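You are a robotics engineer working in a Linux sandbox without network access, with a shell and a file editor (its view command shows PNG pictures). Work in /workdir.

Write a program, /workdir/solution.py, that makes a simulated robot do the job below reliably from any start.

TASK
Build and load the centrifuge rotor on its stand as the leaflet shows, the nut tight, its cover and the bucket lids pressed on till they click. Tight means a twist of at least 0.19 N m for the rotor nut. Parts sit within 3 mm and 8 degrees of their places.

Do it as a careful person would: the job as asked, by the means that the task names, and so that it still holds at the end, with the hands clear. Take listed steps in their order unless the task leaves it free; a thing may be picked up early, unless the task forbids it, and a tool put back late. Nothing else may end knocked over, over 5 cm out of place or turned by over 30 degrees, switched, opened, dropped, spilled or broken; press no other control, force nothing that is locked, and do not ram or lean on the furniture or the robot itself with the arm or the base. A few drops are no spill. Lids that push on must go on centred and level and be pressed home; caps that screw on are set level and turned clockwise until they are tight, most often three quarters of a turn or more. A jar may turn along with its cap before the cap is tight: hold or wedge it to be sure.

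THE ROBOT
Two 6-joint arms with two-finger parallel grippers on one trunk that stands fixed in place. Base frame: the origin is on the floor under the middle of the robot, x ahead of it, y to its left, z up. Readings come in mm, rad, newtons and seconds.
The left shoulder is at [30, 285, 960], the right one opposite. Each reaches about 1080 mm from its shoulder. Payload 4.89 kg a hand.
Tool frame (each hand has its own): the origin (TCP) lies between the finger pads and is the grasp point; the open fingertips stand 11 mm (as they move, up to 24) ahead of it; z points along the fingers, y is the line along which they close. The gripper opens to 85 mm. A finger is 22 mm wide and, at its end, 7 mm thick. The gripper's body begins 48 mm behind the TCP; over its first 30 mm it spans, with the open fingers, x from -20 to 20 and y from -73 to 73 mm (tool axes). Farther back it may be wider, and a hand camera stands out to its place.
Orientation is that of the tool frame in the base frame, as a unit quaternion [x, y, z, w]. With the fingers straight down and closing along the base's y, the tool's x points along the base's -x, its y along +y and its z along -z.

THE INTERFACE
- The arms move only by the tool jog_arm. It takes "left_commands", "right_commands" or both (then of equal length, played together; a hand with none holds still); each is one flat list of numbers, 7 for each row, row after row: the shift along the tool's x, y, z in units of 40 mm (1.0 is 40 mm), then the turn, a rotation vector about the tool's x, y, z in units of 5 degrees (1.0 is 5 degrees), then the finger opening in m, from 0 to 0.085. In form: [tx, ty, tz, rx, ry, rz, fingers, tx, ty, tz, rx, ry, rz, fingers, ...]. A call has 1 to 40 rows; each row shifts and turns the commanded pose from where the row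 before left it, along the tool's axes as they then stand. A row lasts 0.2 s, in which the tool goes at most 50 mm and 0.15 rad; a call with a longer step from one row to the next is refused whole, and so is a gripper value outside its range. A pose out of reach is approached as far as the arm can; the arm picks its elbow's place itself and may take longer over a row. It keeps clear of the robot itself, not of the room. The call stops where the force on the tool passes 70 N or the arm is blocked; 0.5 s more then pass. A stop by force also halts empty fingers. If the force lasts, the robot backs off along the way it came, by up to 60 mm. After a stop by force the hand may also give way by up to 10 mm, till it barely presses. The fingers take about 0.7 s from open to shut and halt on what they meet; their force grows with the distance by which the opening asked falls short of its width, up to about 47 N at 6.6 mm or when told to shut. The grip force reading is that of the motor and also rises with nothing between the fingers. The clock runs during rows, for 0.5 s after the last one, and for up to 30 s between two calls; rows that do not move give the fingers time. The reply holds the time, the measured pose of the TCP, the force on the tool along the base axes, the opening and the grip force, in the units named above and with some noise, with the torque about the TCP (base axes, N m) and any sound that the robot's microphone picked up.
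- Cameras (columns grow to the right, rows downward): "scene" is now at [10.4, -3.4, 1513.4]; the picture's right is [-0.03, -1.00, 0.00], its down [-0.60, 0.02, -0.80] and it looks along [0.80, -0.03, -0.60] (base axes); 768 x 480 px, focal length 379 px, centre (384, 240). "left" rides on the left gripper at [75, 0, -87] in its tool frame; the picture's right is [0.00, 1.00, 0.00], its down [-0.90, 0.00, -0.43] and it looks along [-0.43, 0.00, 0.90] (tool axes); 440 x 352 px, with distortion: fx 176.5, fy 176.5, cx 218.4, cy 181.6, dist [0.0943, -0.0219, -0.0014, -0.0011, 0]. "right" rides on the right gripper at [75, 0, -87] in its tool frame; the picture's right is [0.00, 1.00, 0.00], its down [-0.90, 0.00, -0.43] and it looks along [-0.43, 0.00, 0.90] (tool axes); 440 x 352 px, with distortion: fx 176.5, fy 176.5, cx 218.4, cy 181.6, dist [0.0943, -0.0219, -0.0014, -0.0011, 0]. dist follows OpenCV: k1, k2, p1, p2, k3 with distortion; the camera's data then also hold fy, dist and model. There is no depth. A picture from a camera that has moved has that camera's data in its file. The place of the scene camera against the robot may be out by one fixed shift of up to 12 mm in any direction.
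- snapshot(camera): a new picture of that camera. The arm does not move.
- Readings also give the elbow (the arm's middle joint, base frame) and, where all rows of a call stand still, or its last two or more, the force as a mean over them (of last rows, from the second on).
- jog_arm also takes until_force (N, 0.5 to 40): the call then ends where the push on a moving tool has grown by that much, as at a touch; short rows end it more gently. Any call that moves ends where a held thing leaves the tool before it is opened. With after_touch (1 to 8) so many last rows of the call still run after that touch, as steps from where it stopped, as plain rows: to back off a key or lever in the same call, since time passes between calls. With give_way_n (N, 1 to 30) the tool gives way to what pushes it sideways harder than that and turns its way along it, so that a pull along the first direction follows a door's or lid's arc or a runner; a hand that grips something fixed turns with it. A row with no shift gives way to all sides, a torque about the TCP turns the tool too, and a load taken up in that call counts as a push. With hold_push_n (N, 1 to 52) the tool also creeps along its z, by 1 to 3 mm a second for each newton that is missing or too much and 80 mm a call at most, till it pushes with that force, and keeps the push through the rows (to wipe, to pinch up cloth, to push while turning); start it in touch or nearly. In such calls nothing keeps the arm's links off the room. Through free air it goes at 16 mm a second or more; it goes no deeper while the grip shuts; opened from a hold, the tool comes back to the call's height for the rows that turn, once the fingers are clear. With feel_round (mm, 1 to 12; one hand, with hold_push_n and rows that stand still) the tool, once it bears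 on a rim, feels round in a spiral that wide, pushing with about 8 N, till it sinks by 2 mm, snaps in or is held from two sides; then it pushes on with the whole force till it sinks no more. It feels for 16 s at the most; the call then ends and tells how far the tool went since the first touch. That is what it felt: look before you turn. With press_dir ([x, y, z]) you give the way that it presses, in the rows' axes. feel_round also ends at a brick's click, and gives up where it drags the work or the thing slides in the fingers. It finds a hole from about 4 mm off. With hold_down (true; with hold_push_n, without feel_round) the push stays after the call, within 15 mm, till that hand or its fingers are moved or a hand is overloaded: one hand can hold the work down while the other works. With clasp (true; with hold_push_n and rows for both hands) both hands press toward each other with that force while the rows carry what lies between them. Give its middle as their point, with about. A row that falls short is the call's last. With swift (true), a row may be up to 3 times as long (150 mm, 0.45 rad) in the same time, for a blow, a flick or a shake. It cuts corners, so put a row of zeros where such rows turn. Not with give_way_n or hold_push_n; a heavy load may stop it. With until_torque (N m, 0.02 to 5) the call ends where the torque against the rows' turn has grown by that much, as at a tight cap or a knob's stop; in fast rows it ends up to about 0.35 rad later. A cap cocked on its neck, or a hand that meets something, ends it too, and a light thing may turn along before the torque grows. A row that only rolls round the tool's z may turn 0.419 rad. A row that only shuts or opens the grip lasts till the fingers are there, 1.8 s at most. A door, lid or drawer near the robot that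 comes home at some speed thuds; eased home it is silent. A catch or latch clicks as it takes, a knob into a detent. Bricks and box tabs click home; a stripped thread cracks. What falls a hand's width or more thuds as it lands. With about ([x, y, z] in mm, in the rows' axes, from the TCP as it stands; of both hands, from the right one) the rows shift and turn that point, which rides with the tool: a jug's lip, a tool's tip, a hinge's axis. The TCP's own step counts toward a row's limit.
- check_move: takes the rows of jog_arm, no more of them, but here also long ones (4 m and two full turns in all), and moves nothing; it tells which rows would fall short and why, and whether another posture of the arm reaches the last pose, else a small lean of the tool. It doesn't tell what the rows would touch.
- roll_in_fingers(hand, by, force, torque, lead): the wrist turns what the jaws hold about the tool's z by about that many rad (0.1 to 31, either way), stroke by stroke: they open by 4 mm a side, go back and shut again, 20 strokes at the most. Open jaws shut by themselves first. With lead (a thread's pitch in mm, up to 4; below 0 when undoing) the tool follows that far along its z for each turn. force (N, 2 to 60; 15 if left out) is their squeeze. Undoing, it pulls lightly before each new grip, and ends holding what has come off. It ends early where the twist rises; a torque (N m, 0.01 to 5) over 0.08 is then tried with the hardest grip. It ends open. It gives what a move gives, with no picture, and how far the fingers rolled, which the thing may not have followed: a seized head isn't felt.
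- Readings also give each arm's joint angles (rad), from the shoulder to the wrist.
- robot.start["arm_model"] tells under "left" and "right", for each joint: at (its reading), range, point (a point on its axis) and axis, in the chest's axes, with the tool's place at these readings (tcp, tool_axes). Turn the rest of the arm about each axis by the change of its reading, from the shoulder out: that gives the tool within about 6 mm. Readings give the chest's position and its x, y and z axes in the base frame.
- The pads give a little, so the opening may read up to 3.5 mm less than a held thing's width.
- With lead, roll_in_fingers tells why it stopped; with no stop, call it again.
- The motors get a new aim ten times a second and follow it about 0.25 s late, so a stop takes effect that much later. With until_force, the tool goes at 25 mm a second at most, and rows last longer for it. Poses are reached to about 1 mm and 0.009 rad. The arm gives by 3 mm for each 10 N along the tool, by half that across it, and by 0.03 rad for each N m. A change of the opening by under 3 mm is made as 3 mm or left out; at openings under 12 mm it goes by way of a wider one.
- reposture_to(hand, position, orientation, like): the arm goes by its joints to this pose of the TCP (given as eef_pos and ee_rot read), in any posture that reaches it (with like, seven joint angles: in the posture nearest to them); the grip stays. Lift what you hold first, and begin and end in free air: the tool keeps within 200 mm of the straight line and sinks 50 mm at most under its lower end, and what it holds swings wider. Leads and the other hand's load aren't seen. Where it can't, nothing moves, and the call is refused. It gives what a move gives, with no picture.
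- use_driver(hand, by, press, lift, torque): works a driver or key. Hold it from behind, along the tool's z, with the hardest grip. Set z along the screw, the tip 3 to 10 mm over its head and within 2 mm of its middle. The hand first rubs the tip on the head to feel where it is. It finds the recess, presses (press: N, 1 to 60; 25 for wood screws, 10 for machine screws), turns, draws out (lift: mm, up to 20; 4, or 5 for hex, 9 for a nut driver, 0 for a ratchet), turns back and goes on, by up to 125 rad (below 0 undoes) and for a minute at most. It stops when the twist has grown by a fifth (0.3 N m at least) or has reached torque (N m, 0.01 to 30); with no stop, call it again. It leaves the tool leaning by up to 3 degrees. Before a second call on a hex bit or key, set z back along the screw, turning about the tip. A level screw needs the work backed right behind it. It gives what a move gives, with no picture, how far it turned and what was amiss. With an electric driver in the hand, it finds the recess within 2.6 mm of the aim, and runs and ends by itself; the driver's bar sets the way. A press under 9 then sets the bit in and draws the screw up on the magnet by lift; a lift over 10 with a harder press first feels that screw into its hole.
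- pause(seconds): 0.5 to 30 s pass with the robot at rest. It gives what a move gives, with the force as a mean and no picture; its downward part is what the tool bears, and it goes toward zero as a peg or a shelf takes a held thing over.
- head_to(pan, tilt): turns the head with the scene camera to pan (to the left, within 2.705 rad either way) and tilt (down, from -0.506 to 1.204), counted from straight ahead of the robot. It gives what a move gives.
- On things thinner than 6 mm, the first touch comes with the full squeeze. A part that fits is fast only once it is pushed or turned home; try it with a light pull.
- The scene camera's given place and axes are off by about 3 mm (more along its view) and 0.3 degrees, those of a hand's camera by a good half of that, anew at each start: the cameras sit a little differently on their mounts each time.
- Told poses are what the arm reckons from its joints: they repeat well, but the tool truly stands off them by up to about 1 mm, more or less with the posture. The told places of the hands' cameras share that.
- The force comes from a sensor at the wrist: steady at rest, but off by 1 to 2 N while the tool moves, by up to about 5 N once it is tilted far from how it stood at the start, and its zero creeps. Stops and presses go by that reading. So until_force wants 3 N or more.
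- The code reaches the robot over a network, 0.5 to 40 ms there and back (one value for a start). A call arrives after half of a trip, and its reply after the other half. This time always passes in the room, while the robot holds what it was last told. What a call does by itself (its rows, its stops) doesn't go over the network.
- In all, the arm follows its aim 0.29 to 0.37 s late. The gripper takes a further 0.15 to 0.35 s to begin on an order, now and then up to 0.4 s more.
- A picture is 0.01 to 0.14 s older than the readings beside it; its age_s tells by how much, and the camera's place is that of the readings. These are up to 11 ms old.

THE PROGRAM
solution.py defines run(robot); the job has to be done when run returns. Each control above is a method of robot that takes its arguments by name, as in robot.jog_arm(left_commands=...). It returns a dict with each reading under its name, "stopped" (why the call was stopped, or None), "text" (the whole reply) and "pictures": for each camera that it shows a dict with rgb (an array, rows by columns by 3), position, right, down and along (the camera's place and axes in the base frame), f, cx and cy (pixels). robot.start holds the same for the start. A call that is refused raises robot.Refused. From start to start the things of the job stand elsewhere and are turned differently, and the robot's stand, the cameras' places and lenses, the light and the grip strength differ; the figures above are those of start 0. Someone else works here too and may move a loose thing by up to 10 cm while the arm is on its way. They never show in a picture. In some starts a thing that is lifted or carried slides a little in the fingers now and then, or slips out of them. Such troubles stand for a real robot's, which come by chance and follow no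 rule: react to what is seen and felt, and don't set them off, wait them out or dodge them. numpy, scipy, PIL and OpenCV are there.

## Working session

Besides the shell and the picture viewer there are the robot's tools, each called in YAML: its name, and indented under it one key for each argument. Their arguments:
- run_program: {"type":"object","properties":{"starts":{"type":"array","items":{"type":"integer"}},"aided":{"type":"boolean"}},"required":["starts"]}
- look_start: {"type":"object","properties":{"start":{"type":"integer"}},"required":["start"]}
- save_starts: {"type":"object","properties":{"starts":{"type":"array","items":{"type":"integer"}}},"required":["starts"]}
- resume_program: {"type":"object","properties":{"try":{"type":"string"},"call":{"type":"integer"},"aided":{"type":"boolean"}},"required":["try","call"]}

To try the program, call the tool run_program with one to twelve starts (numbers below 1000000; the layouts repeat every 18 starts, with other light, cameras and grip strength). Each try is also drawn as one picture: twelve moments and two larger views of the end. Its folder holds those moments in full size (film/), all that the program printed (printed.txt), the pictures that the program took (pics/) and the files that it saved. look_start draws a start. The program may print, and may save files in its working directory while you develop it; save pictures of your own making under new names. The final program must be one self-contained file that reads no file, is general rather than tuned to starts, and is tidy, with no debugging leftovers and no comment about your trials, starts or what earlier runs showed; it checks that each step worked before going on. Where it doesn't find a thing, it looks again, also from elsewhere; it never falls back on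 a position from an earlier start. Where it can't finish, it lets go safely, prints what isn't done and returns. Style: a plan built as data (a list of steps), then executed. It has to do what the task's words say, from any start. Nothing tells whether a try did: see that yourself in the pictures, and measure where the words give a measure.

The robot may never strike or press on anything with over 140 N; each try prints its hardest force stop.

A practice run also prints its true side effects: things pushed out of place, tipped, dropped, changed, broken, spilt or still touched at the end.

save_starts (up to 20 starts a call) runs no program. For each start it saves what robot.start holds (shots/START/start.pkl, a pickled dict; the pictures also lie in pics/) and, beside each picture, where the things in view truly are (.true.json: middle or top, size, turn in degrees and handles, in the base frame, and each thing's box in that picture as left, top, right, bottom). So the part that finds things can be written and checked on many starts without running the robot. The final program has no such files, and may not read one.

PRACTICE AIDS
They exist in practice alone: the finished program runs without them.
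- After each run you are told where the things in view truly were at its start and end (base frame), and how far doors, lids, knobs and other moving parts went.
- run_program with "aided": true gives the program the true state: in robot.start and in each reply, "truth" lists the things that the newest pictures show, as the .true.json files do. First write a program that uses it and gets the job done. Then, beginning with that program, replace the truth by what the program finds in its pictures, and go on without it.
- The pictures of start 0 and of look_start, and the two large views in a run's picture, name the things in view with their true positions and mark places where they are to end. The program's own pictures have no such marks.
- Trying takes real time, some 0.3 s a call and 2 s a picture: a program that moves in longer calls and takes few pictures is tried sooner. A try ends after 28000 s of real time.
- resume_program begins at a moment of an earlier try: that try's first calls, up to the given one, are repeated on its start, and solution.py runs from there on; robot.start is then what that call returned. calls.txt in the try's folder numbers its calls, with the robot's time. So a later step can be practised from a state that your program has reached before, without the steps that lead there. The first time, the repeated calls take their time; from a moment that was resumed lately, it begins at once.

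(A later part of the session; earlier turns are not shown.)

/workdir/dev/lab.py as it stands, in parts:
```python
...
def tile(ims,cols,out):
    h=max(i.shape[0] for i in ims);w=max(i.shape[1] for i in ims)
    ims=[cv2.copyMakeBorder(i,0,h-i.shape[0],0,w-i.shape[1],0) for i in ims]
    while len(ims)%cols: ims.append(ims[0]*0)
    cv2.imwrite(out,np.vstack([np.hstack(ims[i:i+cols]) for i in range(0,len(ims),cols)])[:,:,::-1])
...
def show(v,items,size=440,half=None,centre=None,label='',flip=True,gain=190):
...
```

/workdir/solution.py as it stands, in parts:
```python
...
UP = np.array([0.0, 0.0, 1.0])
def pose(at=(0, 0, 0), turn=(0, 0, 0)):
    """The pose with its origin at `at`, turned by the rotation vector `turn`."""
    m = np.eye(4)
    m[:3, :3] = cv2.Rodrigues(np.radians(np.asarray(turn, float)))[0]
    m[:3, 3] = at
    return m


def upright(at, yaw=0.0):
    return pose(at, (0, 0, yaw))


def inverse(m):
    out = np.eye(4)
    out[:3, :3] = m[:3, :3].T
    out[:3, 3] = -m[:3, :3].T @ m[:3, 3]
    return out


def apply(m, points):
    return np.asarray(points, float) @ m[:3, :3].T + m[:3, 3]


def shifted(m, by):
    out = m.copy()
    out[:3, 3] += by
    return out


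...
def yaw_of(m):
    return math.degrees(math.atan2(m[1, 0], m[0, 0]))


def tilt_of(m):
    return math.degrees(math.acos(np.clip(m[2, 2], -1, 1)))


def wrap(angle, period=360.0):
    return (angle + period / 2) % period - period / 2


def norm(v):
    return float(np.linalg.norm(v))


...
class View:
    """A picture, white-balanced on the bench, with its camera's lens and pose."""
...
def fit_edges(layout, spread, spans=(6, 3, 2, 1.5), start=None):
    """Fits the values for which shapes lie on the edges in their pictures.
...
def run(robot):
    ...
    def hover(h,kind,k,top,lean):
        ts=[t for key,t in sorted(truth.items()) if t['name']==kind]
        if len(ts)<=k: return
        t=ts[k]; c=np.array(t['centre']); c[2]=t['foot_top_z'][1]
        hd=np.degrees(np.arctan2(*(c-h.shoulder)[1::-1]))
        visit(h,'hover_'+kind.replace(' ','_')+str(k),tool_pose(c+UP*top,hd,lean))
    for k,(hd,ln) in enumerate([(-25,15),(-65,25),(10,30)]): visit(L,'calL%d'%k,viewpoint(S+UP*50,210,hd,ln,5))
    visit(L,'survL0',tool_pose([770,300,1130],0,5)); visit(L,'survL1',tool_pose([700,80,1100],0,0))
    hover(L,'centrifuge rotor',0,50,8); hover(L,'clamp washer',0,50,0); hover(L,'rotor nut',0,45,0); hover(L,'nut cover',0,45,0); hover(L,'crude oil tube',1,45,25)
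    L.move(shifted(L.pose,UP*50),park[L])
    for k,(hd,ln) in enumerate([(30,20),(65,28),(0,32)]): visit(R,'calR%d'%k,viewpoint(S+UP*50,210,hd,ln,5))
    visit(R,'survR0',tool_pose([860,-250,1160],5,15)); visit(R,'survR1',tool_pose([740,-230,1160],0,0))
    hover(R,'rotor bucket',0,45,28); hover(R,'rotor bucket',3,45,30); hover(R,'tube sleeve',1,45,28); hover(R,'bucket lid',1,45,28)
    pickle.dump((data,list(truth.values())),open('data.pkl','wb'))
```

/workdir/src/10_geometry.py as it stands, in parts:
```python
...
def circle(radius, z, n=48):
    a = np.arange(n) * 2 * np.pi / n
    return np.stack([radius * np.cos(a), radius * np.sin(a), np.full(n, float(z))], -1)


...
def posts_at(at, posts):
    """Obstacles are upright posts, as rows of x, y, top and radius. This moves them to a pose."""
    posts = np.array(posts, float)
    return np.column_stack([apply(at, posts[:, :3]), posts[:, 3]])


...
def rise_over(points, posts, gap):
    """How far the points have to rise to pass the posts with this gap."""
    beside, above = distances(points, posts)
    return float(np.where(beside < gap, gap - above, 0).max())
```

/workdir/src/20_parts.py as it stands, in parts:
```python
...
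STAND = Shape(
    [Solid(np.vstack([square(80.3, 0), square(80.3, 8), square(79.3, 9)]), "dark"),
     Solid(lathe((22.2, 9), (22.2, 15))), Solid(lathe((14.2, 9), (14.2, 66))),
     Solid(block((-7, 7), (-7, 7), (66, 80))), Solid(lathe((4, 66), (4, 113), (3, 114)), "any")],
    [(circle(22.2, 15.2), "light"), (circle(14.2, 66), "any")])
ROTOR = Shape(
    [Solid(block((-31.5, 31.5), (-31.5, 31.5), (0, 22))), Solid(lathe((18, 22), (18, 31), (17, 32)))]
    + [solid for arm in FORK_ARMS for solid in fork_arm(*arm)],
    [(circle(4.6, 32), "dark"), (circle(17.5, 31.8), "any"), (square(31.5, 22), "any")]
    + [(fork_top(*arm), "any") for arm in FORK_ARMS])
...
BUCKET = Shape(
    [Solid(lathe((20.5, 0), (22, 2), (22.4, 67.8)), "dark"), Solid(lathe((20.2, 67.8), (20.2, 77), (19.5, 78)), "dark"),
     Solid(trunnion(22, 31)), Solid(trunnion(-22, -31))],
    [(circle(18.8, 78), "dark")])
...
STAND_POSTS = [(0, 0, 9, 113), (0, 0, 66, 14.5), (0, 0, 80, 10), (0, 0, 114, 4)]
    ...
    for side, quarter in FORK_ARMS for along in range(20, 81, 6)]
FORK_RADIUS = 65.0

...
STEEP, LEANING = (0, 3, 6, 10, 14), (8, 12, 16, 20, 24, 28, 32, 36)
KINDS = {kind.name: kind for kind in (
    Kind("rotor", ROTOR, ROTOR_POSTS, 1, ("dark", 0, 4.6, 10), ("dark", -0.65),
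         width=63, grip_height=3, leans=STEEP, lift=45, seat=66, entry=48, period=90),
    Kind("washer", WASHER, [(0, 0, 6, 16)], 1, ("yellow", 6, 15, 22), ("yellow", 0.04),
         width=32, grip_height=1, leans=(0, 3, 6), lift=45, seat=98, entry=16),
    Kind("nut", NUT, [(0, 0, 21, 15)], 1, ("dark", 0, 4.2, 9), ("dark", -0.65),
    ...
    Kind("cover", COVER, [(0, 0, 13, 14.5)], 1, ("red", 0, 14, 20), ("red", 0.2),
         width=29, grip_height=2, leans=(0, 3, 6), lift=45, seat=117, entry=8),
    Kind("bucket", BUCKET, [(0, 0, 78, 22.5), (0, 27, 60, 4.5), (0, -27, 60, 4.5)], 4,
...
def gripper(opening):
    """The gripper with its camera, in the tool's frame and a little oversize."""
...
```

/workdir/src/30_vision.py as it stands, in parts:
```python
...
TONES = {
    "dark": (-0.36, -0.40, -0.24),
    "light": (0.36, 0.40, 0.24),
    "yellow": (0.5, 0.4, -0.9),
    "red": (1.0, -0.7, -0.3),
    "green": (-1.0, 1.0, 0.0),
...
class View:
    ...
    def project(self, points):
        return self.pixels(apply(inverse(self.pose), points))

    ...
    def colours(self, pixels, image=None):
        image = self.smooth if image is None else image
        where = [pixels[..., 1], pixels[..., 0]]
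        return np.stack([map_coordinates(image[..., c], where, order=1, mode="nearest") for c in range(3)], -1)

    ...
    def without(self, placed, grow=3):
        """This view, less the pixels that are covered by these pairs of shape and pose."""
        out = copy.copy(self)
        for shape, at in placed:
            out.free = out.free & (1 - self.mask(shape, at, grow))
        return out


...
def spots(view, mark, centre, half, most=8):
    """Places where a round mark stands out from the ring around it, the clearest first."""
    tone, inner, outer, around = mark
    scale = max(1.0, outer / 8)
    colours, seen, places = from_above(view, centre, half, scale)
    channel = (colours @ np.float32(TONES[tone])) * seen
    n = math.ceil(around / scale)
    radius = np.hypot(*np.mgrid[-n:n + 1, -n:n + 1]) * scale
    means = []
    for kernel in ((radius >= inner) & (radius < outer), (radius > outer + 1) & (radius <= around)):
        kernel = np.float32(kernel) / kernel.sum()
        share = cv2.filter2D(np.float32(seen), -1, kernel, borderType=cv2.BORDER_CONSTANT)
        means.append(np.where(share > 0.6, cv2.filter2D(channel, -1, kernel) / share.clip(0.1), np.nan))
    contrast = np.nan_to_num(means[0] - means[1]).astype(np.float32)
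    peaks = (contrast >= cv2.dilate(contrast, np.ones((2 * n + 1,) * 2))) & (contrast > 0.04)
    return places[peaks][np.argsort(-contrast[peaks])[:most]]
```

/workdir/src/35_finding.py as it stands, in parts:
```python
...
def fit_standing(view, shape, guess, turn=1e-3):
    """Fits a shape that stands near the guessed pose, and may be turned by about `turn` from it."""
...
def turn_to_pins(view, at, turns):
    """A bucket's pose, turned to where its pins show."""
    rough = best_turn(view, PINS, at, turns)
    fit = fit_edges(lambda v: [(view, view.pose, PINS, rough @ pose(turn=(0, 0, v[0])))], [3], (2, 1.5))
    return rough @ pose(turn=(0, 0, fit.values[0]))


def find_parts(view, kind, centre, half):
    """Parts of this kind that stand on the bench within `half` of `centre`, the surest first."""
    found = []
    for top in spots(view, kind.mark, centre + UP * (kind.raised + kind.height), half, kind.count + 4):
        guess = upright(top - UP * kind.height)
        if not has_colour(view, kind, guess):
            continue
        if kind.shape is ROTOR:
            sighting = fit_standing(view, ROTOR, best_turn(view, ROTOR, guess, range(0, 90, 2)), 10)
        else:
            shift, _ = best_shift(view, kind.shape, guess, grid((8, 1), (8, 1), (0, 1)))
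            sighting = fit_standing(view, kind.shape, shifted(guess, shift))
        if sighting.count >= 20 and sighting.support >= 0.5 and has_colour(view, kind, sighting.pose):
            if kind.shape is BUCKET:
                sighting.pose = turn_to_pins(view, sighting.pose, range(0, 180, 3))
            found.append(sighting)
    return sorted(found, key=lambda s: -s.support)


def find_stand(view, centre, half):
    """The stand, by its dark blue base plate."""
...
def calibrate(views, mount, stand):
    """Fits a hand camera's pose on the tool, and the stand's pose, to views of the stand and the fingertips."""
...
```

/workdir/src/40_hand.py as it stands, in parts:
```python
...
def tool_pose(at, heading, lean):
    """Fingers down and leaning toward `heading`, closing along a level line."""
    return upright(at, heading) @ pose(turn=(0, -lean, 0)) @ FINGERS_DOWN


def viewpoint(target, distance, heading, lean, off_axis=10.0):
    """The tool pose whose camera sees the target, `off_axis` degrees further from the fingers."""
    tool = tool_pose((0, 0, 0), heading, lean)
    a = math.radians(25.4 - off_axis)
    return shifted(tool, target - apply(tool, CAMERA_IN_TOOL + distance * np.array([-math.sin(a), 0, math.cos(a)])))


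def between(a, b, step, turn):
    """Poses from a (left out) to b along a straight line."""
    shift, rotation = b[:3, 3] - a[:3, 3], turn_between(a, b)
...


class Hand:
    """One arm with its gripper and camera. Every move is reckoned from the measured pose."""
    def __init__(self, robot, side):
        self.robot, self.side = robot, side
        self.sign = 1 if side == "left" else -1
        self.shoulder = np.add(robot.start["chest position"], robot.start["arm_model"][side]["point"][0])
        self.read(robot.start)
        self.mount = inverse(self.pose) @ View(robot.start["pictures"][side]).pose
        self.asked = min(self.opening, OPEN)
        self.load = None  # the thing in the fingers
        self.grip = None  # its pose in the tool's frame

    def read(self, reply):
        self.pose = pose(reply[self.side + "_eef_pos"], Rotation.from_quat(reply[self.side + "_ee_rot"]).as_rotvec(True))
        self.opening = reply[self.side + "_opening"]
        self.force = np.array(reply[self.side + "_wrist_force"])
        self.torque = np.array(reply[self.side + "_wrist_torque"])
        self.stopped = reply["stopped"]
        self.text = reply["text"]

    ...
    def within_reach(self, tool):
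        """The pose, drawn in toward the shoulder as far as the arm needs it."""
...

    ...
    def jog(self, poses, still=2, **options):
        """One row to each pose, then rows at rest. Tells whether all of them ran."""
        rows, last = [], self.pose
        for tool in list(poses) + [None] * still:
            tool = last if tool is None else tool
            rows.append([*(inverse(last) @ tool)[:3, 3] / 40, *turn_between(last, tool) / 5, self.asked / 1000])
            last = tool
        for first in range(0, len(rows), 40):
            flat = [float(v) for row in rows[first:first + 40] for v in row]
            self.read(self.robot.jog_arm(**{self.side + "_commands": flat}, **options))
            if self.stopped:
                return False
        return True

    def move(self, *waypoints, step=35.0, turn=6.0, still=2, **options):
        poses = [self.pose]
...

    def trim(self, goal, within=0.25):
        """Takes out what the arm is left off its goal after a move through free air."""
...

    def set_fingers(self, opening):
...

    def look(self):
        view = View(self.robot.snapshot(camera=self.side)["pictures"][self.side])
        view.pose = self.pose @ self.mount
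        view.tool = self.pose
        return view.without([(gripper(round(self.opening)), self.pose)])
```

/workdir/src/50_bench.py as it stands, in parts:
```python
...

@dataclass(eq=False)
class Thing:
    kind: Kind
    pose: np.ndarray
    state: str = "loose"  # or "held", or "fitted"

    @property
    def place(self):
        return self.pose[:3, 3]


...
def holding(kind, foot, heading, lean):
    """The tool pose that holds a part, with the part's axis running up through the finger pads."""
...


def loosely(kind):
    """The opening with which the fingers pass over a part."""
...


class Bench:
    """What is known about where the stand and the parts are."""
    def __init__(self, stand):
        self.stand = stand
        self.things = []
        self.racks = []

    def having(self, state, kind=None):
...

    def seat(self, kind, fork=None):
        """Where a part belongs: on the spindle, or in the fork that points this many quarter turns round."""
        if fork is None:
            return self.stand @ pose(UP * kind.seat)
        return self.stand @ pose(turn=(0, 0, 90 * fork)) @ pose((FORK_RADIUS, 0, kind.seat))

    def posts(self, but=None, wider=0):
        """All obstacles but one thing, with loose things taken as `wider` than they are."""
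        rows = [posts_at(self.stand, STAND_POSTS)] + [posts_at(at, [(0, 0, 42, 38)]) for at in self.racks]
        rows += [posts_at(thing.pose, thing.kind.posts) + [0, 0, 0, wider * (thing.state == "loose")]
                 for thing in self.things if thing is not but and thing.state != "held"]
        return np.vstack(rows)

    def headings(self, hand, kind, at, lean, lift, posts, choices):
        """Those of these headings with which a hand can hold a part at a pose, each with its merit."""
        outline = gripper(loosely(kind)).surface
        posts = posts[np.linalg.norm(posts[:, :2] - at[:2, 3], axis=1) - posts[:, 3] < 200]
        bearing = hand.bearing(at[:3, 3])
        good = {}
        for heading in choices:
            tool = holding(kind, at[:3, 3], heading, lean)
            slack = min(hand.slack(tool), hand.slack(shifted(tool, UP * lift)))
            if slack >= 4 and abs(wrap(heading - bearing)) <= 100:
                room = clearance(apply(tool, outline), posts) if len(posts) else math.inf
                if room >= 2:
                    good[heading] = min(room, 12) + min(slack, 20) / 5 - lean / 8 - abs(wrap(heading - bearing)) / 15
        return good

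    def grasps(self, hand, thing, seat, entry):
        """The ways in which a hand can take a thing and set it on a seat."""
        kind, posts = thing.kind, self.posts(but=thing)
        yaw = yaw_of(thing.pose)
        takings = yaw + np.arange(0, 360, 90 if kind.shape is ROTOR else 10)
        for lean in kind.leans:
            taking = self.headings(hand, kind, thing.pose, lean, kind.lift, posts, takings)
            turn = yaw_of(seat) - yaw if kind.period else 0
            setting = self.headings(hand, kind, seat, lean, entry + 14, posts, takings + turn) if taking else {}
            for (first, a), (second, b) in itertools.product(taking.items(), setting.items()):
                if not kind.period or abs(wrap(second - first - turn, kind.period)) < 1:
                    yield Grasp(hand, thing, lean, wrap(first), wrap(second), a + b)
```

```bash
cd /workdir && python3 - <<'E'
s=open('src/50_bench.py').read()
s=s.replace("        self.racks = []\n","")
s=s.replace('''        rows = [posts_at(self.stand, STAND_POSTS)] + [posts_at(at, [(0, 0, 42, 38)]) for at in self.racks]
        rows += [posts_at(thing.pose, thing.kind.posts) + [0, 0, 0, wider * (thing.state == "loose")]
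                 for thing in self.things if thing is not but and thing.state != "held"]
        return np.vstack(rows)
''','''        rows = [posts_at(self.stand, STAND_POSTS)]
        rows += [posts_at(thing.pose, thing.kind.posts) for thing in self.having("fitted") if thing is not but]
        rows += [posts_at(thing.pose, thing.kind.posts + RACK_POSTS * bool(thing.kind.raised)) + [0, 0, 0, wider]
                 for thing in self.having("loose") if thing is not but]
        return np.vstack(rows)

    def built(self, but=None):
        """The shapes and poses of the stand and of what is on it."""
        return [(STAND, self.stand)] + [(t.kind.shape, t.pose) for t in self.having("fitted") if t is not but]

    def take_in(self, view, centre, half):
        """Notes the loose parts that a view shows around a place on the bench, and returns them."""
        view = view.without(self.built())
        seen = []
        for name in SEARCH_ORDER:
            kind = KINDS[name]
            left = kind.count - len(self.having("fitted", kind)) - len(self.having("held", kind))
            for sighting in find_parts(view, kind, centre, half)[:left] if left else []:
                ahead, beside, _ = apply(inverse(self.stand), sighting.pose[:3, 3])
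                if ahead > 260 or max(abs(ahead), abs(beside)) < 80:
                    continue
                thing = next((t for t in self.having("loose", kind) if norm(t.place - sighting.pose[:3, 3]) < 20), None)
                if thing is None:
                    thing = Thing(kind, sighting.pose)
                    self.things.append(thing)
                if sighting.count >= 0.8 * thing.detail:
                    thing.pose, thing.detail, thing.support = sighting.pose, sighting.count, sighting.support
                seen.append(thing)
                view = view.without([(kind.shape, sighting.pose)], 0)
        return seen
''')
s=s.replace('''    state: str = "loose"  # or "held", or "fitted"
''','''    state: str = "loose"  # or "held", or "fitted"
    detail: int = 0       # edge points in the best picture of it
    support: float = 0    # the share of them that fitted
''')
s=s.replace('''@dataclass(eq=False)
class Thing''','''SEARCH_ORDER = ("rotor", "lid", "sleeve", "tube", "bucket", "cover", "washer", "nut")


@dataclass(eq=False)
class Thing''')
s=s.replace("a + b)","a + b + 10 * thing.support)")
open('src/50_bench.py','w').write(s)
s=open('src/20_parts.py').read()
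s=s.replace("FORK_RADIUS = 65.0","RACK_POSTS = [(0, 0, 38, 38)]\nFORK_RADIUS = 65.0")
s=s.replace("width=32, grip_height=1, leans=(0, 3, 6)","width=32, grip_height=1, leans=STEEP").replace("width=29, grip_height=2, leans=(0, 3, 6)","width=29, grip_height=2, leans=STEEP")
open('src/20_parts.py','w').write(s)
E
sed -i "/B.racks/d" tmp/plan.py
cat > src/60_job.py <<'E'


# ------------------------------------------------------------------- the job

WORK_AREA = np.array([800.0, 0.0, 900.0])
STAND_VIEWS = {"left": ((-25, 15), (-65, 25), (10, 30)), "right": ((30, 20), (65, 28), (0, 32))}
SURVEY = {"left": (((-50, 250, 230), 0, 5), ((-120, 30, 200), 0, 0)),
          "right": (((40, -300, 260), 5, 15), ((-80, -280, 260), 0, 0))}


class Trouble(Exception):
    """Something did not go as it should."""


class Job:
    def __init__(self, robot):
        self.robot = robot
        self.hands = [Hand(robot, side) for side in ("left", "right")]
        self.bench = None

    # ---- getting about

    def travel(self, hand, goal):
        """Up, across over all that is in the way, and down to the goal."""
        for other in self.hands:
            if other is not hand and norm(other.place - other.home[:3, 3]) > 20:
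                self.go(other, other.home)
        self.go(hand, goal)

    def go(self, hand, goal):
        outline = gripper(round(hand.asked)).surface
        if hand.load:
            outline = np.vstack([outline, apply(hand.grip, hand.load.kind.shape.surface)])
        across = [hand.pose] + between(hand.pose, goal, 20, 6)
        height = max(hand.place[2], goal[2, 3])
        if self.bench:
            posts = self.bench.posts(wider=30)
            height = max(height, *(tool[2, 3] + rise_over(apply(tool, outline), posts, 15) for tool in across))
        corners = [hand.pose] + [shifted(end, UP * (height - end[2, 3])) for end in (hand.pose, goal)] + [goal]
        step = 25 if hand.load else 36
        path = []
        for a, b in zip(corners, corners[1:]):
            path += [hand.within_reach(tool) for tool in between(a, b, step, 6) + [b]]
        steps = [tool for a, b in zip([hand.pose] + path, path) for tool in between(a, b, 45, 8)]
        if not hand.jog(steps):
            raise Trouble(f"the {hand.side} arm was stopped on its way: {hand.stopped}")

    # ---- looking round

    def get_ready(self):
        for hand in self.hands:
            self.go(hand, hand.home)
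        self.robot.head_to(pan=0, tilt=0.6)
        stand = find_stand(View(self.robot.snapshot(camera="scene")["pictures"]["scene"]), WORK_AREA, 400)
        self.bench = Bench(stand.pose)
        for hand in reversed(self.hands):
            views = []
            for heading, lean in STAND_VIEWS[hand.side]:
                self.travel(hand, viewpoint(self.bench.stand[:3, 3] + UP * 50, 220, heading, lean, 5))
                views.append(hand.look())
            hand.mount, self.bench.stand, support = calibrate(views, hand.mount, self.bench.stand)
            for offset, heading, lean in SURVEY[hand.side]:
                self.travel(hand, tool_pose(self.bench.stand[:3, 3] + offset, heading, lean))
                self.bench.take_in(hand.look(), self.bench.below(hand.place), 330)

    # ---- taking a part

    def choose(self, things, seat, hands):
        options = (grasp for hand in hands for thing in things
                   for grasp in self.bench.grasps(hand, thing, seat, thing.kind.entry))
        return max(options, key=lambda g: g.merit - 3 * (norm(g.hand.place - g.hand.home[:3, 3]) < 20), default=None)

    def fetch(self, kind, seat):
        grasp = self.choose(self.bench.having("loose", kind), seat, self.hands)
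        if grasp is None:
            raise Trouble(f"no {kind.name} is within reach")
        hand, thing = grasp.hand, grasp.thing
        above = UP * (kind.height - kind.grip_height + 22)
        hand.asked = loosely(kind)
        self.travel(hand, shifted(holding(kind, thing.place, grasp.taking, grasp.lean), above))
        yaw = yaw_of(thing.pose)
        thing.detail = 0
        if thing not in self.bench.take_in(hand.look(), self.bench.below(thing.place), 130):
            self.bench.things.remove(thing)
            raise Trouble(f"the {kind.name} is not where it was")
        if kind.period:
            grasp.taking += wrap(yaw_of(thing.pose) - yaw, kind.period)
        goal = holding(kind, thing.place, grasp.taking, grasp.lean)
        hand.move(shifted(goal, above), step=10)
        if not hand.move(goal, step=5, until_force=8):
            hand.move(shifted(goal, above), step=10)
            raise Trouble(f"the fingers met something beside the {kind.name}")
        hand.trim(goal, 0.5)
        hand.set_fingers(0)
        if abs(hand.opening - kind.width + 1.5) > 3.5:
            raise Trouble(f"the fingers missed the {kind.name}")
        hand.load, hand.grip, thing.state = thing, inverse(hand.pose) @ thing.pose, "held"
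        hand.grip[1, 3] = 0
        hand.move(shifted(hand.pose, UP * 8), step=3, still=0)
        hand.move(shifted(hand.pose, UP * (kind.lift - 8)), step=12)
        self.check_grip(hand, hand.look())
        return grasp

    def check_grip(self, hand, view):
        kind = hand.load.kind
        middle = pose(UP * kind.grip_height)

        def place(v):
            about = pose(apply(hand.grip, middle[:3, 3]))
            return view.tool @ about @ pose(v[:3], v[3:]) @ inverse(about) @ hand.grip

        fit = fit_edges(lambda v: [(view, view.pose, kind.shape, place(v))], [1.5, 0.5, 1, 0.3, 1, 0.3], (4, 2, 1.5))
        held = place(fit.values)
        if kind.shape is BUCKET:
            held = turn_to_pins(view, held, range(-9, 10, 3))
        hand.grip = inverse(view.tool) @ held
        return fit

    # ---- setting it on its seat

    def stand_shift(self, hand, view):
        """How far from its noted place this view shows the stand to be."""
        built = self.bench.built()
        load = [(hand.load.kind.shape, view.tool @ hand.grip)] if hand.load else []
        parts = [(view.without(built[k + 1:] + load), shape, at) for k, (shape, at) in enumerate(built[:2])]
        fit = fit_edges(lambda v: [(part, view.pose, shape, shifted(at, v)) for part, shape, at in parts],
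                        [2, 2, 1], (3, 2, 1.5))
        return fit

    def over(self, hand, seat, height, heading=None):
        """The tool pose that holds the part upright, this far over its seat."""
        kind = hand.load.kind
        yaw = yaw_of(hand.pose @ hand.grip)
        if heading is not None:
            yaw += wrap(heading - yaw_of(hand.pose) - 180)
        if kind.period:
            yaw += wrap(yaw_of(seat) - yaw, kind.period)
        return upright(seat[:3, 3] + UP * height, yaw) @ inverse(hand.grip)

    def line_up(self, hand, seat):
        height = hand.load.kind.entry + 8
        for _ in range(3):
            view = hand.look()
            self.check_grip(hand, view)
            seen = shifted(seat, self.stand_shift(hand, view).values)
            goal = self.over(hand, seen, height)
            off = norm(apply(goal, hand.grip[:3, 3])[:2] - apply(hand.pose, hand.grip[:3, 3])[:2])
            hand.trim(goal)
            if off < 1.5:
                break
        return seen

    def lower(self, hand, seat, force):
        """Lowers the part till it bears, slowly where it enters and where it lands. Tells how high it stands."""
        entry = hand.load.kind.entry
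        heights = [self.height_over(hand, seat)]
        while heights[-1] > -4:
            gently = heights[-1] < 8 or entry - 6 < heights[-1] < entry + 8
            heights.append(heights[-1] - (1.2 if gently else 4.5))
        hand.jog([self.over(hand, seat, height) for height in heights[1:]], still=0, until_force=force)
        return self.height_over(hand, seat)

    def height_over(self, hand, seat):
        return apply(hand.pose, hand.grip[:3, 3])[2] - seat[2, 3]

    def let_go(self, hand):
        thing, kind = hand.load, hand.load.kind
        hand.set_fingers(loosely(kind))
        hand.load = None
        hand.move(shifted(hand.pose, UP * (kind.height - kind.grip_height + 22)), step=8)

    def set_down(self, hand, seat):
        return self.lower(hand, seat, 6)

    def screw_on(self, hand, seat):
        self.lower(hand, seat, 4)
        for _ in range(4):
            hand.read(self.robot.roll_in_fingers(hand=hand.side, by=31, force=20, torque=0.3, lead=1.25))
            if "twist" in hand.text:
                break
        return self.height_over(hand, seat)

    def press_on(self, hand, seat):
        self.lower(hand, seat, 4)
        hand.jog([], still=15, hold_push_n=50, press_dir=[float(v) for v in -hand.pose[2, :3]])
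        return self.height_over(hand, seat)

    def fit(self, step):
        kind = KINDS[step.part]
        seat = self.bench.seat(kind, step.fork)
        grasp = self.fetch(kind, seat)
        hand, thing = grasp.hand, grasp.thing
        self.travel(hand, self.over(hand, seat, kind.entry + 12, grasp.setting))
        height = step.means(self, hand, self.line_up(hand, seat))
        if height > 3:
            raise Trouble(f"the {kind.name} stands {height:.1f} mm too high")
        self.let_go(hand)
        thing.pose, thing.state = seat, "fitted"
        hand.look()


@dataclass(frozen=True)
class Step:
    part: str
    means: callable
    fork: int = None


FORKS = (0, 1, 3, 2)  # the far ones first
PLAN = [Step("rotor", Job.set_down), Step("washer", Job.set_down), Step("nut", Job.screw_on), Step("cover", Job.press_on),
        *(Step("bucket", Job.set_down, fork) for fork in FORKS),
        *(Step("sleeve", Job.set_down, fork) for fork in FORKS),
        *(Step("tube", Job.set_down, fork) for fork in FORKS),
        *(Step("lid", Job.press_on, fork) for fork in FORKS)]


def run(robot):
    job = Job(robot)
    job.get_ready()
    for step in PLAN:
        job.fit(step)
E
python3 - <<'E'
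s=open('/workdir/src/40_hand.py').read()
s=s.replace("        self.read(robot.start)\n","        self.home = tool_pose(self.shoulder + [390, 30 * self.sign, 290], 0, 0)\n        self.read(robot.start)\n")
open('/workdir/src/40_hand.py','w').write(s)
s=open('/workdir/src/50_bench.py').read()
s=s.replace('''    def seat(self, kind''','''    def below(self, place):
        return np.array([place[0], place[1], self.stand[2, 3]])

    def seat(self, kind''')
open('/workdir/src/50_bench.py','w').write(s)
E
cat > dev/debug.py <<'E'


# ---- development harness (never part of the final program)
import pickle, base64, traceback, re as _re, time as _time
np.set_printoptions(suppress=True, precision=2, linewidth=200)
_LOG = open('log.txt', 'w')
_S = dict(call=0, clock=0.0, truth={}, views=0)
def log(*a, show=False):
    t = '[%d %.0fs] ' % (_S['call'], _S['clock']) + ' '.join(('%.2f' % x) if isinstance(x, float) else str(x) for x in a)
    _LOG.write(t + '\n'); _LOG.flush()
    if show: print(t)
class _Robot:
    def __init__(s, r): s.r = r; s.start = r.start; s.Refused = r.Refused; s.last = None
    def __getattr__(s, name):
        f = getattr(s.r, name)
        def call(**k):
            rep = f(**k); _S['call'] += 1; s.last = rep
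            _S['clock'] = rep.get('clock', _S['clock'])
            if rep.get('truth'): _S['truth'] = rep['truth']
            if name != 'snapshot':
                side = k.get('hand') or ('right' if 'right_commands' in k else 'left')
                opts = {a: (np.round(b, 2).tolist() if isinstance(b, (list, float)) else b) for a, b in k.items() if 'commands' not in a}
                n = len(k.get(side + '_commands', [])) // 7
                extra = [l for l in rep['text'].split('\n') if not _re.match(r'(clock|left_|right_|chest|head pan|truth)', l) and l.strip()]
                log('   ', name, side[0], n, opts, np.array(rep[side + '_eef_pos']), 'F', np.array(rep[side + '_wrist_force']), 'T', np.array(rep[side + '_wrist_torque']),
                    'o', rep[side + '_opening'], '|', rep['stopped'], '|', ' '.join(extra)[:400])
            return rep
        return call
def _wrap(cls, name, after):
    f = getattr(cls, name)
    def g(self, *a, **k):
        r = f(self, *a, **k); after(self, r, *a, **k); return r
    setattr(cls, name, g)
def _pose(m): return '%s yaw %.1f tilt %.1f' % (m[:3, 3], yaw_of(m), tilt_of(m))
_NAMES = {'rotor': 'centrifuge rotor', 'washer': 'clamp washer', 'nut': 'rotor nut', 'cover': 'nut cover', 'bucket': 'rotor bucket', 'sleeve': 'tube sleeve', 'tube': 'crude oil tube', 'lid': 'bucket lid'}
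def _true(kind, at):
    ts = [t for t in _S['truth'] or [] if t['name'] == _NAMES[kind.name]]
    if not ts: return ''
    c = apply(at, [0, 0, kind.height / 2])
    t = min(ts, key=lambda t: norm(c - t['centre']))
    return 'true-est %s dyaw %.1f tilt %s' % (t['centre'] - c, wrap(t['yaw'] - yaw_of(at), kind.period) if kind.period else 0, t['tilt'])
def _look(self, v):
    p = self.robot.last['pictures'][self.side]; job = _S['job']
    pickle.dump(dict(picture=dict(p), tool=self.pose, mount=self.mount, opening=self.opening, side=self.side, grip=self.grip if self.load else None,
                     load=self.load.kind.name if self.load else None, truth=self.robot.last.get('truth'), stand=job.bench.stand,
                     things=[(t.kind.name, t.pose, t.state) for t in job.bench.things]), open('v%04d.pkl' % _S['call'], 'wb'))
    log('  look', self.side)
_wrap(Hand, 'look', _look)
def _state(job):
    return dict(stand=job.bench.stand, things=[{**vars(t), 'kind': t.kind.name} for t in job.bench.things],
                hands=[{k: v for k, v in vars(h).items() if k not in ('robot', 'load')} for h in job.hands],
                job={k: v for k, v in vars(job).items() if k not in ('robot', 'hands', 'bench')},
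                bench={k: v for k, v in vars(job.bench).items() if k not in ('things',)}, call=_S['call'])
exec(HOOKS)
def run(robot):
    robot = _Robot(robot)
    first = 0
    if RESUME:
        st = pickle.loads(base64.b64decode(RESUME)); first = st['step']; _S['call'] = st['call']
        job = Job.__new__(Job); job.robot = robot; job.hands = []; vars(job).update(st['job'])
        for d in st['hands']:
            h = Hand.__new__(Hand); vars(h).update(d); h.robot = robot; h.load = None; job.hands.append(h)
        job.bench = Bench(st['stand']); vars(job.bench).update(st['bench']); job.bench.things = [Thing(**{**t, 'kind': KINDS[t['kind']]}) for t in st['things']]
        _S['job'] = job
    else:
        job = _S['job'] = Job(robot)
    try:
        if not RESUME:
            job.get_ready()
            log('stand', _pose(job.bench.stand), [(t.kind.name, t.place[:2].round().tolist(), round(t.support, 2)) for t in job.bench.things])
        for k, step in list(enumerate(PLAN))[first:LAST]:
            pickle.dump({**_state(job), 'step': k}, open('state%02d.pkl' % k, 'wb'))
            log('STEP', k, step.part, step.fork)
            job.fit(step)
        pickle.dump({**_state(job), 'step': LAST}, open('state%02d.pkl' % LAST, 'wb'))
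        log('END', show=True)
    except Exception as e:
        log('FAILED', k if 'k' in dir() else '', repr(e), show=True); log(traceback.format_exc())
E
cat > dev/hooks.py <<'E'
_wrap(Job, 'choose', lambda s, g, *a: log(' choose', g and (g.hand.side, g.thing.place, g.lean, round(g.taking), round(g.setting), round(g.merit, 1))))
_wrap(Job, 'check_grip', lambda s, f, h, v: log(' grip', f.values, 'sup', f.support, f.count, _pose(h.pose @ h.grip), _true(h.load.kind, h.pose @ h.grip)))
_wrap(Job, 'stand_shift', lambda s, f, h, v: log(' stand', f.values, 'sup', f.support, f.count))
_wrap(Job, 'lower', lambda s, r, h, *a, **k: log(' lowered to', float(r)))
_wrap(Bench, 'take_in', lambda s, r, *a, **k: log(' seen', [(t.kind.name, t.place[:2].round(1).tolist(), round(t.support, 2), t.detail, _true(t.kind, t.pose)[9:]) for t in r]))
E
cat > dev/build.py <<'E'
"""build.py final | build.py LAST [run_dir step]"""
import sys,glob,base64,pickle
src=''.join(open(f).read() for f in sorted(glob.glob('/workdir/src/*.py')))
if sys.argv[1]!='final':
    res=''
    if len(sys.argv)>2:
        raw=open(glob.glob('/workdir/runs/%s*/state%02d.pkl'%(sys.argv[2],int(sys.argv[3])))[0],'rb').read(); res=base64.b64encode(raw).decode()
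        print('resume at call',pickle.loads(raw)['call'])
    src+='\nLAST=%s\nRESUME=%r\nHOOKS=%r\n'%(sys.argv[1],res,open('/workdir/dev/hooks.py').read())+open('/workdir/dev/debug.py').read()
compile(src,'solution.py','exec')
open('/workdir/solution.py','w').write(src)
E
python3 dev/build.py 4
```

```text
(no output)
```

run_program:
  starts: [0]
  aided: true

```text
start 0: the program ran to its end; ended at 67 s after 27 calls; force stops 0; side effects: none; picture: runs/007_start0/film.png
truly, at the start (base frame, mm): centrifuge rotor middle [693.0, 324.0, 916.0], turned -81.0 degrees; clamp washer middle [697.0, 80.0, 903.0], turned -97.0 degrees; rotor bucket middle [967.0, -128.0, 939.0], turned -112.0 degrees; tube sleeve middle [868.0, -181.0, 923.0], turned -119.0 degrees; crude oil tube middle [854.0, 449.0, 956.0], turned -67.0 degrees; rotor bucket middle [977.0, -231.0, 939.0], turned -100.0 degrees; tube sleeve middle [789.0, -131.0, 923.0], turned -98.0 degrees; crude oil tube middle [876.0, 397.0, 956.0], turned -67.0 degrees; rotor bucket middle [931.0, -310.0, 939.0], turned -95.0 degrees; tube sleeve middle [823.0, -263.0, 923.0], turned -91.0 degrees; crude oil tube middle [898.0, 346.0, 956.0], turned -67.0 degrees; rotor bucket middle [847.0, -429.0, 939.0], turned -113.0 degrees; tube sleeve middle [746.0, -260.0, 923.0], turned -100.0 degrees; crude oil tube middle [920.0, 295.0, 956.0], turned -67.0 degrees; rotor nut middle [736.0, 168.0, 910.0], turned -83.0 degrees; nut cover middle [717.0, -48.0, 906.0], turned -66.0 degrees
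truly, at the end (base frame, mm): centrifuge rotor middle [693.0, 324.0, 916.0], turned -81.0 degrees; clamp washer middle [697.0, 80.0, 903.0], turned -97.0 degrees; rotor bucket middle [967.0, -128.0, 939.0], turned -112.0 degrees; tube sleeve middle [868.0, -181.0, 923.0], turned -119.0 degrees; crude oil tube middle [854.0, 449.0, 956.0], turned -67.0 degrees; rotor bucket middle [977.0, -231.0, 939.0], turned -100.0 degrees; tube sleeve middle [789.0, -131.0, 923.0], turned -98.0 degrees; rotor bucket middle [931.0, -310.0, 939.0], turned -95.0 degrees; tube sleeve middle [823.0, -263.0, 923.0], turned -91.0 degrees; crude oil tube middle [898.0, 346.0, 956.0], turned -67.0 degrees; rotor bucket middle [847.0, -429.0, 939.0], turned -113.0 degrees; tube sleeve middle [746.0, -260.0, 923.0], turned -100.0 degrees; crude oil tube middle [920.0, 295.0, 956.0], turned -67.0 degrees; rotor nut middle [736.0, 168.0, 910.0], turned -83.0 degrees; nut cover middle [717.0, -48.0, 906.0], turned -66.0 degrees; bucket lid middle [650.0, -124.0, 924.0], turned -94.0 degrees
[27 67s] FAILED 0 Trouble('the rotor is not where it was')
```

```bash
cd /workdir && cut -c1-330 runs/007_start0/log.txt | tail -22; cat runs/007_start0/calls.txt | tail -4 | cut -c1-200
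cat >> dev/lab.py <<'E'
def lv(f):
    """a view saved by the harness"""
    r=pickle.load(open(f,'rb')); v=View(r['picture']); v.raw=r['picture']['rgb']; v.tool=r['tool']; v.pose=r['tool']@r['mount']; v.r=r; v.name=f.split('/')[-1][:-4]
    v=v.without([(gripper(round(r['opening'])),v.tool)])
    v.bench=Bench(r['stand']); v.bench.things=[Thing(KINDS[n],p,s) for n,p,s in r['things']]
    return v
E
cat > dev/v.py <<'E'
"""v.py run cols scale calls... : raw pictures (flipped) of saved views"""
import sys; sys.path.insert(0,'/workdir/dev')
from lab import *
d=glob.glob('/workdir/runs/%s*'%sys.argv[1])[0]; ims=[]
for c in sys.argv[4:]:
    crop=c.endswith('c'); c=int(c.rstrip('c'))
    v=lv(d+'/v%04d.pkl'%c); im=np.ascontiguousarray(v.raw[::-1,::-1]); sc=float(sys.argv[3])
    if crop: im=im[60:236,110:330]; sc*=2
    im=cv2.resize(im,None,fx=sc,fy=sc,interpolation=cv2.INTER_CUBIC); cv2.putText(im,v.name,(4,14),0,0.45,(255,255,0),1); ims.append(im)
tile(ims,int(sys.argv[2]),'/workdir/tmp/a.png')
E
```

```text
[23 58s]   look left
[23 58s]  seen [('tube', [921.1, 295.2], 0.97, 29, '[-1.09 -0.21  0.29] dyaw 0.0 tilt 0'), ('tube', [853.9, 450.1], 0.94, 36, '[ 0.11 -1.13  0.3 ] dyaw 0.0 tilt 0'), ('tube', [898.8, 346.1], 0.84, 31, '[-0.75 -0.1   0.32] dyaw 0.0 tilt 0'), ('washer', [697.8, 81.0], 0.75, 44, '[-0.8  -1.03  0.8 ] dyaw 0.0 tilt 0')]
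[24 62s]     jog_arm l 14 {} [ 700.8   79.7 1099.4] F [-0.1  0.3  0.1] T [-0.03 -0.02  0.  ] o 85.10 | None | left joints allow a turn about the tool's z of: [3.316, -2.618]
[25 62s]   look left
[25 62s]  seen [('rotor', [693.1, 326.0], 0.85, 328, '[-0.09 -1.99  0.64] dyaw -0.2 tilt 0'), ('lid', [651.1, -123.5], 0.67, 164, ''), ('sleeve', [790.1, -131.0], 0.93, 58, '[-1.05  0.03  0.67] dyaw 0.0 tilt 0'), ('cover', [718.3, -47.9], 0.75, 32, '[-1.34 -0.1   0.31] dyaw 0.0 tilt 0'), ('washer', [697.8, 81.0], 0.75, 44, '[-0.
[25 62s] stand [821.1   49.47 899.23] yaw 0.2 tilt 0.0 [('sleeve', [790.0, -131.0], 0.93), ('sleeve', [868.0, -180.0], 1.0), ('sleeve', [823.0, -263.0], 0.88), ('bucket', [931.0, -309.0], 0.99), ('bucket', [978.0, -230.0], 0.97), ('bucket', [968.0, -127.0], 0.96), ('bucket', [847.0, -428.0], 0.94), ('lid', [661.0, -215.0], 1.0),
[25 62s] STEP 0 rotor None
[25 62s]  choose ('left', array([693.09, 325.99, 899.36]), 3, 9, 0, np.float64(36.8))
[26 67s]     jog_arm l 17 {} [692.5 325.5 971.4] F [0.1 0.3 0.9] T [-0.02  0.03 -0.01] o 79.20 | None | left joints allow a turn about the tool's z of: [3.142, -2.967]
[27 67s]   look left
[27 67s]  seen []
[27 67s] FAILED 0 Trouble('the rotor is not where it was')
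[27 67s] Traceback (most recent call last):
  File "solution.py", line 1155, in run
    job.fit(step)
    ~~~~~~~^^^^^^
  File "solution.py", line 1047, in fit
    grasp = self.fetch(kind, seat)
  File "solution.py", line 941, in fetch
    raise Trouble(f"the {kind.name} is not where it was")
<run_path>.Trouble: the rotor is not where it was

24 62.0 s jog_arm
25 62.0 s snapshot
26 67.2 s jog_arm
27 67.2 s snapshot
```

```bash
cd /workdir && cat > tmp/t.py <<'E'
import sys,time; sys.path.insert(0,'dev')
from lab import *
ims=[]
for c in (23,27):
    v=lv('runs/007_start0/v%04d.pkl'%c); t=v.bench.having('loose',KINDS['rotor'])
    at=upright((693,324.5,899.4),-81)
    ims.append(show(v,[(ROTOR,at)],size=560))
    print(spots(v,KINDS['rotor'].mark,at[:3,3]+UP*32,130,5), np.median(v.colours(v.project(apply(at,circle(2.3,32,24))))@TONES['dark']), fit_standing(v,ROTOR,at,10).support)
tile(ims,2,'tmp/a.png')
E
python3 tmp/t.py
```

```text
[[819.  202.5 931.4]
 [634.  197.5 931.4]
 [703.  451.5 931.4]
 [789.  197.5 931.4]
 [730.  197.5 931.4]] -0.16690020591020582 0.8084507042253521
[[658.  451.5 931.4]
 [626.  451.5 931.4]
 [703.  451.5 931.4]
 [754.  197.5 931.4]
 [628.  197.5 931.4]] -0.1438615468144417 0.7754237288135594
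```

View /workdir/tmp/a.png

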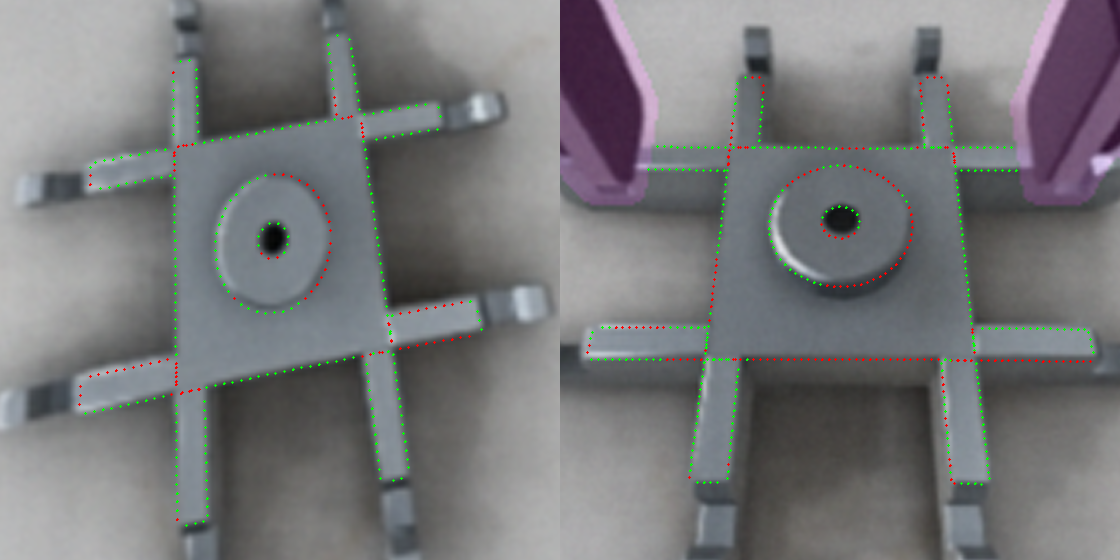

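```bash
cd /workdir && python3 - <<'E'
s=open('src/30_vision.py').read()
s=s.replace('''        share = cv2.filter2D(np.float32(seen), -1, kernel, borderType=cv2.BORDER_CONSTANT)
        means.append(np.where(share > 0.6, cv2.filter2D(channel, -1, kernel) / share.clip(0.1), np.nan))
''','''        share, total = (cv2.filter2D(np.float32(a), -1, kernel, borderType=cv2.BORDER_CONSTANT) for a in (seen, channel))
        means.append(np.where(share > 0.6, total / share.clip(0.1), np.nan))
''')
open('src/30_vision.py','w').write(s)
s=open('src/35_finding.py').read()
s=s.replace("kind.count + 4)","kind.count + 10)")
open('src/35_finding.py','w').write(s)
s=open('dev/debug.py').read()
s=s.replace("if not _re.match(r'(clock|left_|right_|chest|head pan|truth)', l)","if not _re.match(r'(clock|left_|right_|chest|head pan|truth|\\w+ joints allow)', l)")
open('dev/debug.py','w').write(s)
E
python3 tmp/t.py; python3 dev/build.py 4
```

```text
[[693.  324.5 931.4]
 [657.  383.5 931.4]
 [707.  391.5 931.4]
 [681.  285.5 931.4]
 [665.  283.5 931.4]] -0.16690020591020582 0.8084507042253521
[[694.  324.5 931.4]
 [741.  355.5 931.4]
 [751.  309.5 931.4]
 [650.  381.5 931.4]
 [667.  259.5 931.4]] -0.1438615468144417 0.7754237288135594
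```

run_program:
  starts: [0]
  aided: true

```text
start 0: the program ran to its end; ended at 378 s after 109 calls; force stops 0; side effects: none; picture: runs/008_start0/film.png
truly, at the start (base frame, mm): centrifuge rotor middle [693.0, 324.0, 916.0], turned -81.0 degrees; clamp washer middle [697.0, 80.0, 903.0], turned -97.0 degrees; rotor bucket middle [967.0, -128.0, 939.0], turned -112.0 degrees; tube sleeve middle [868.0, -181.0, 923.0], turned -119.0 degrees; crude oil tube middle [854.0, 449.0, 956.0], turned -67.0 degrees; rotor bucket middle [977.0, -231.0, 939.0], turned -100.0 degrees; tube sleeve middle [789.0, -131.0, 923.0], turned -98.0 degrees; crude oil tube middle [876.0, 397.0, 956.0], turned -67.0 degrees; rotor bucket middle [931.0, -310.0, 939.0], turned -95.0 degrees; tube sleeve middle [823.0, -263.0, 923.0], turned -91.0 degrees; crude oil tube middle [898.0, 346.0, 956.0], turned -67.0 degrees; rotor bucket middle [847.0, -429.0, 939.0], turned -113.0 degrees; tube sleeve middle [746.0, -260.0, 923.0], turned -100.0 degrees; crude oil tube middle [920.0, 295.0, 956.0], turned -67.0 degrees; rotor nut middle [736.0, 168.0, 910.0], turned -83.0 degrees; nut cover middle [717.0, -48.0, 906.0], turned -66.0 degrees
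truly, at the end (base frame, mm): centrifuge rotor middle [820.0, 50.0, 982.0], turned -89.0 degrees; clamp washer middle [820.0, 50.0, 1001.0], turned -117.0 degrees; rotor bucket middle [967.0, -128.0, 939.0], turned -112.0 degrees; tube sleeve middle [868.0, -181.0, 923.0], turned -119.0 degrees; crude oil tube middle [854.0, 449.0, 956.0], turned -67.0 degrees; rotor bucket middle [977.0, -231.0, 939.0], turned -100.0 degrees; tube sleeve middle [789.0, -131.0, 923.0], turned -98.0 degrees; crude oil tube middle [876.0, 397.0, 956.0], turned -67.0 degrees; rotor bucket middle [931.0, -310.0, 939.0], turned -95.0 degrees; tube sleeve middle [823.0, -263.0, 923.0], turned -91.0 degrees; crude oil tube middle [898.0, 346.0, 956.0], turned -67.0 degrees; rotor bucket middle [847.0, -429.0, 939.0], turned -113.0 degrees; tube sleeve middle [746.0, -260.0, 923.0], turned -100.0 degrees; crude oil tube middle [920.0, 295.0, 956.0], turned -67.0 degrees; rotor nut middle [820.0, 50.0, 1015.0], turned -83.0 degrees; nut cover middle [820.0, 50.0, 1026.0], turned -129.0 degrees
[109 378s] END
```

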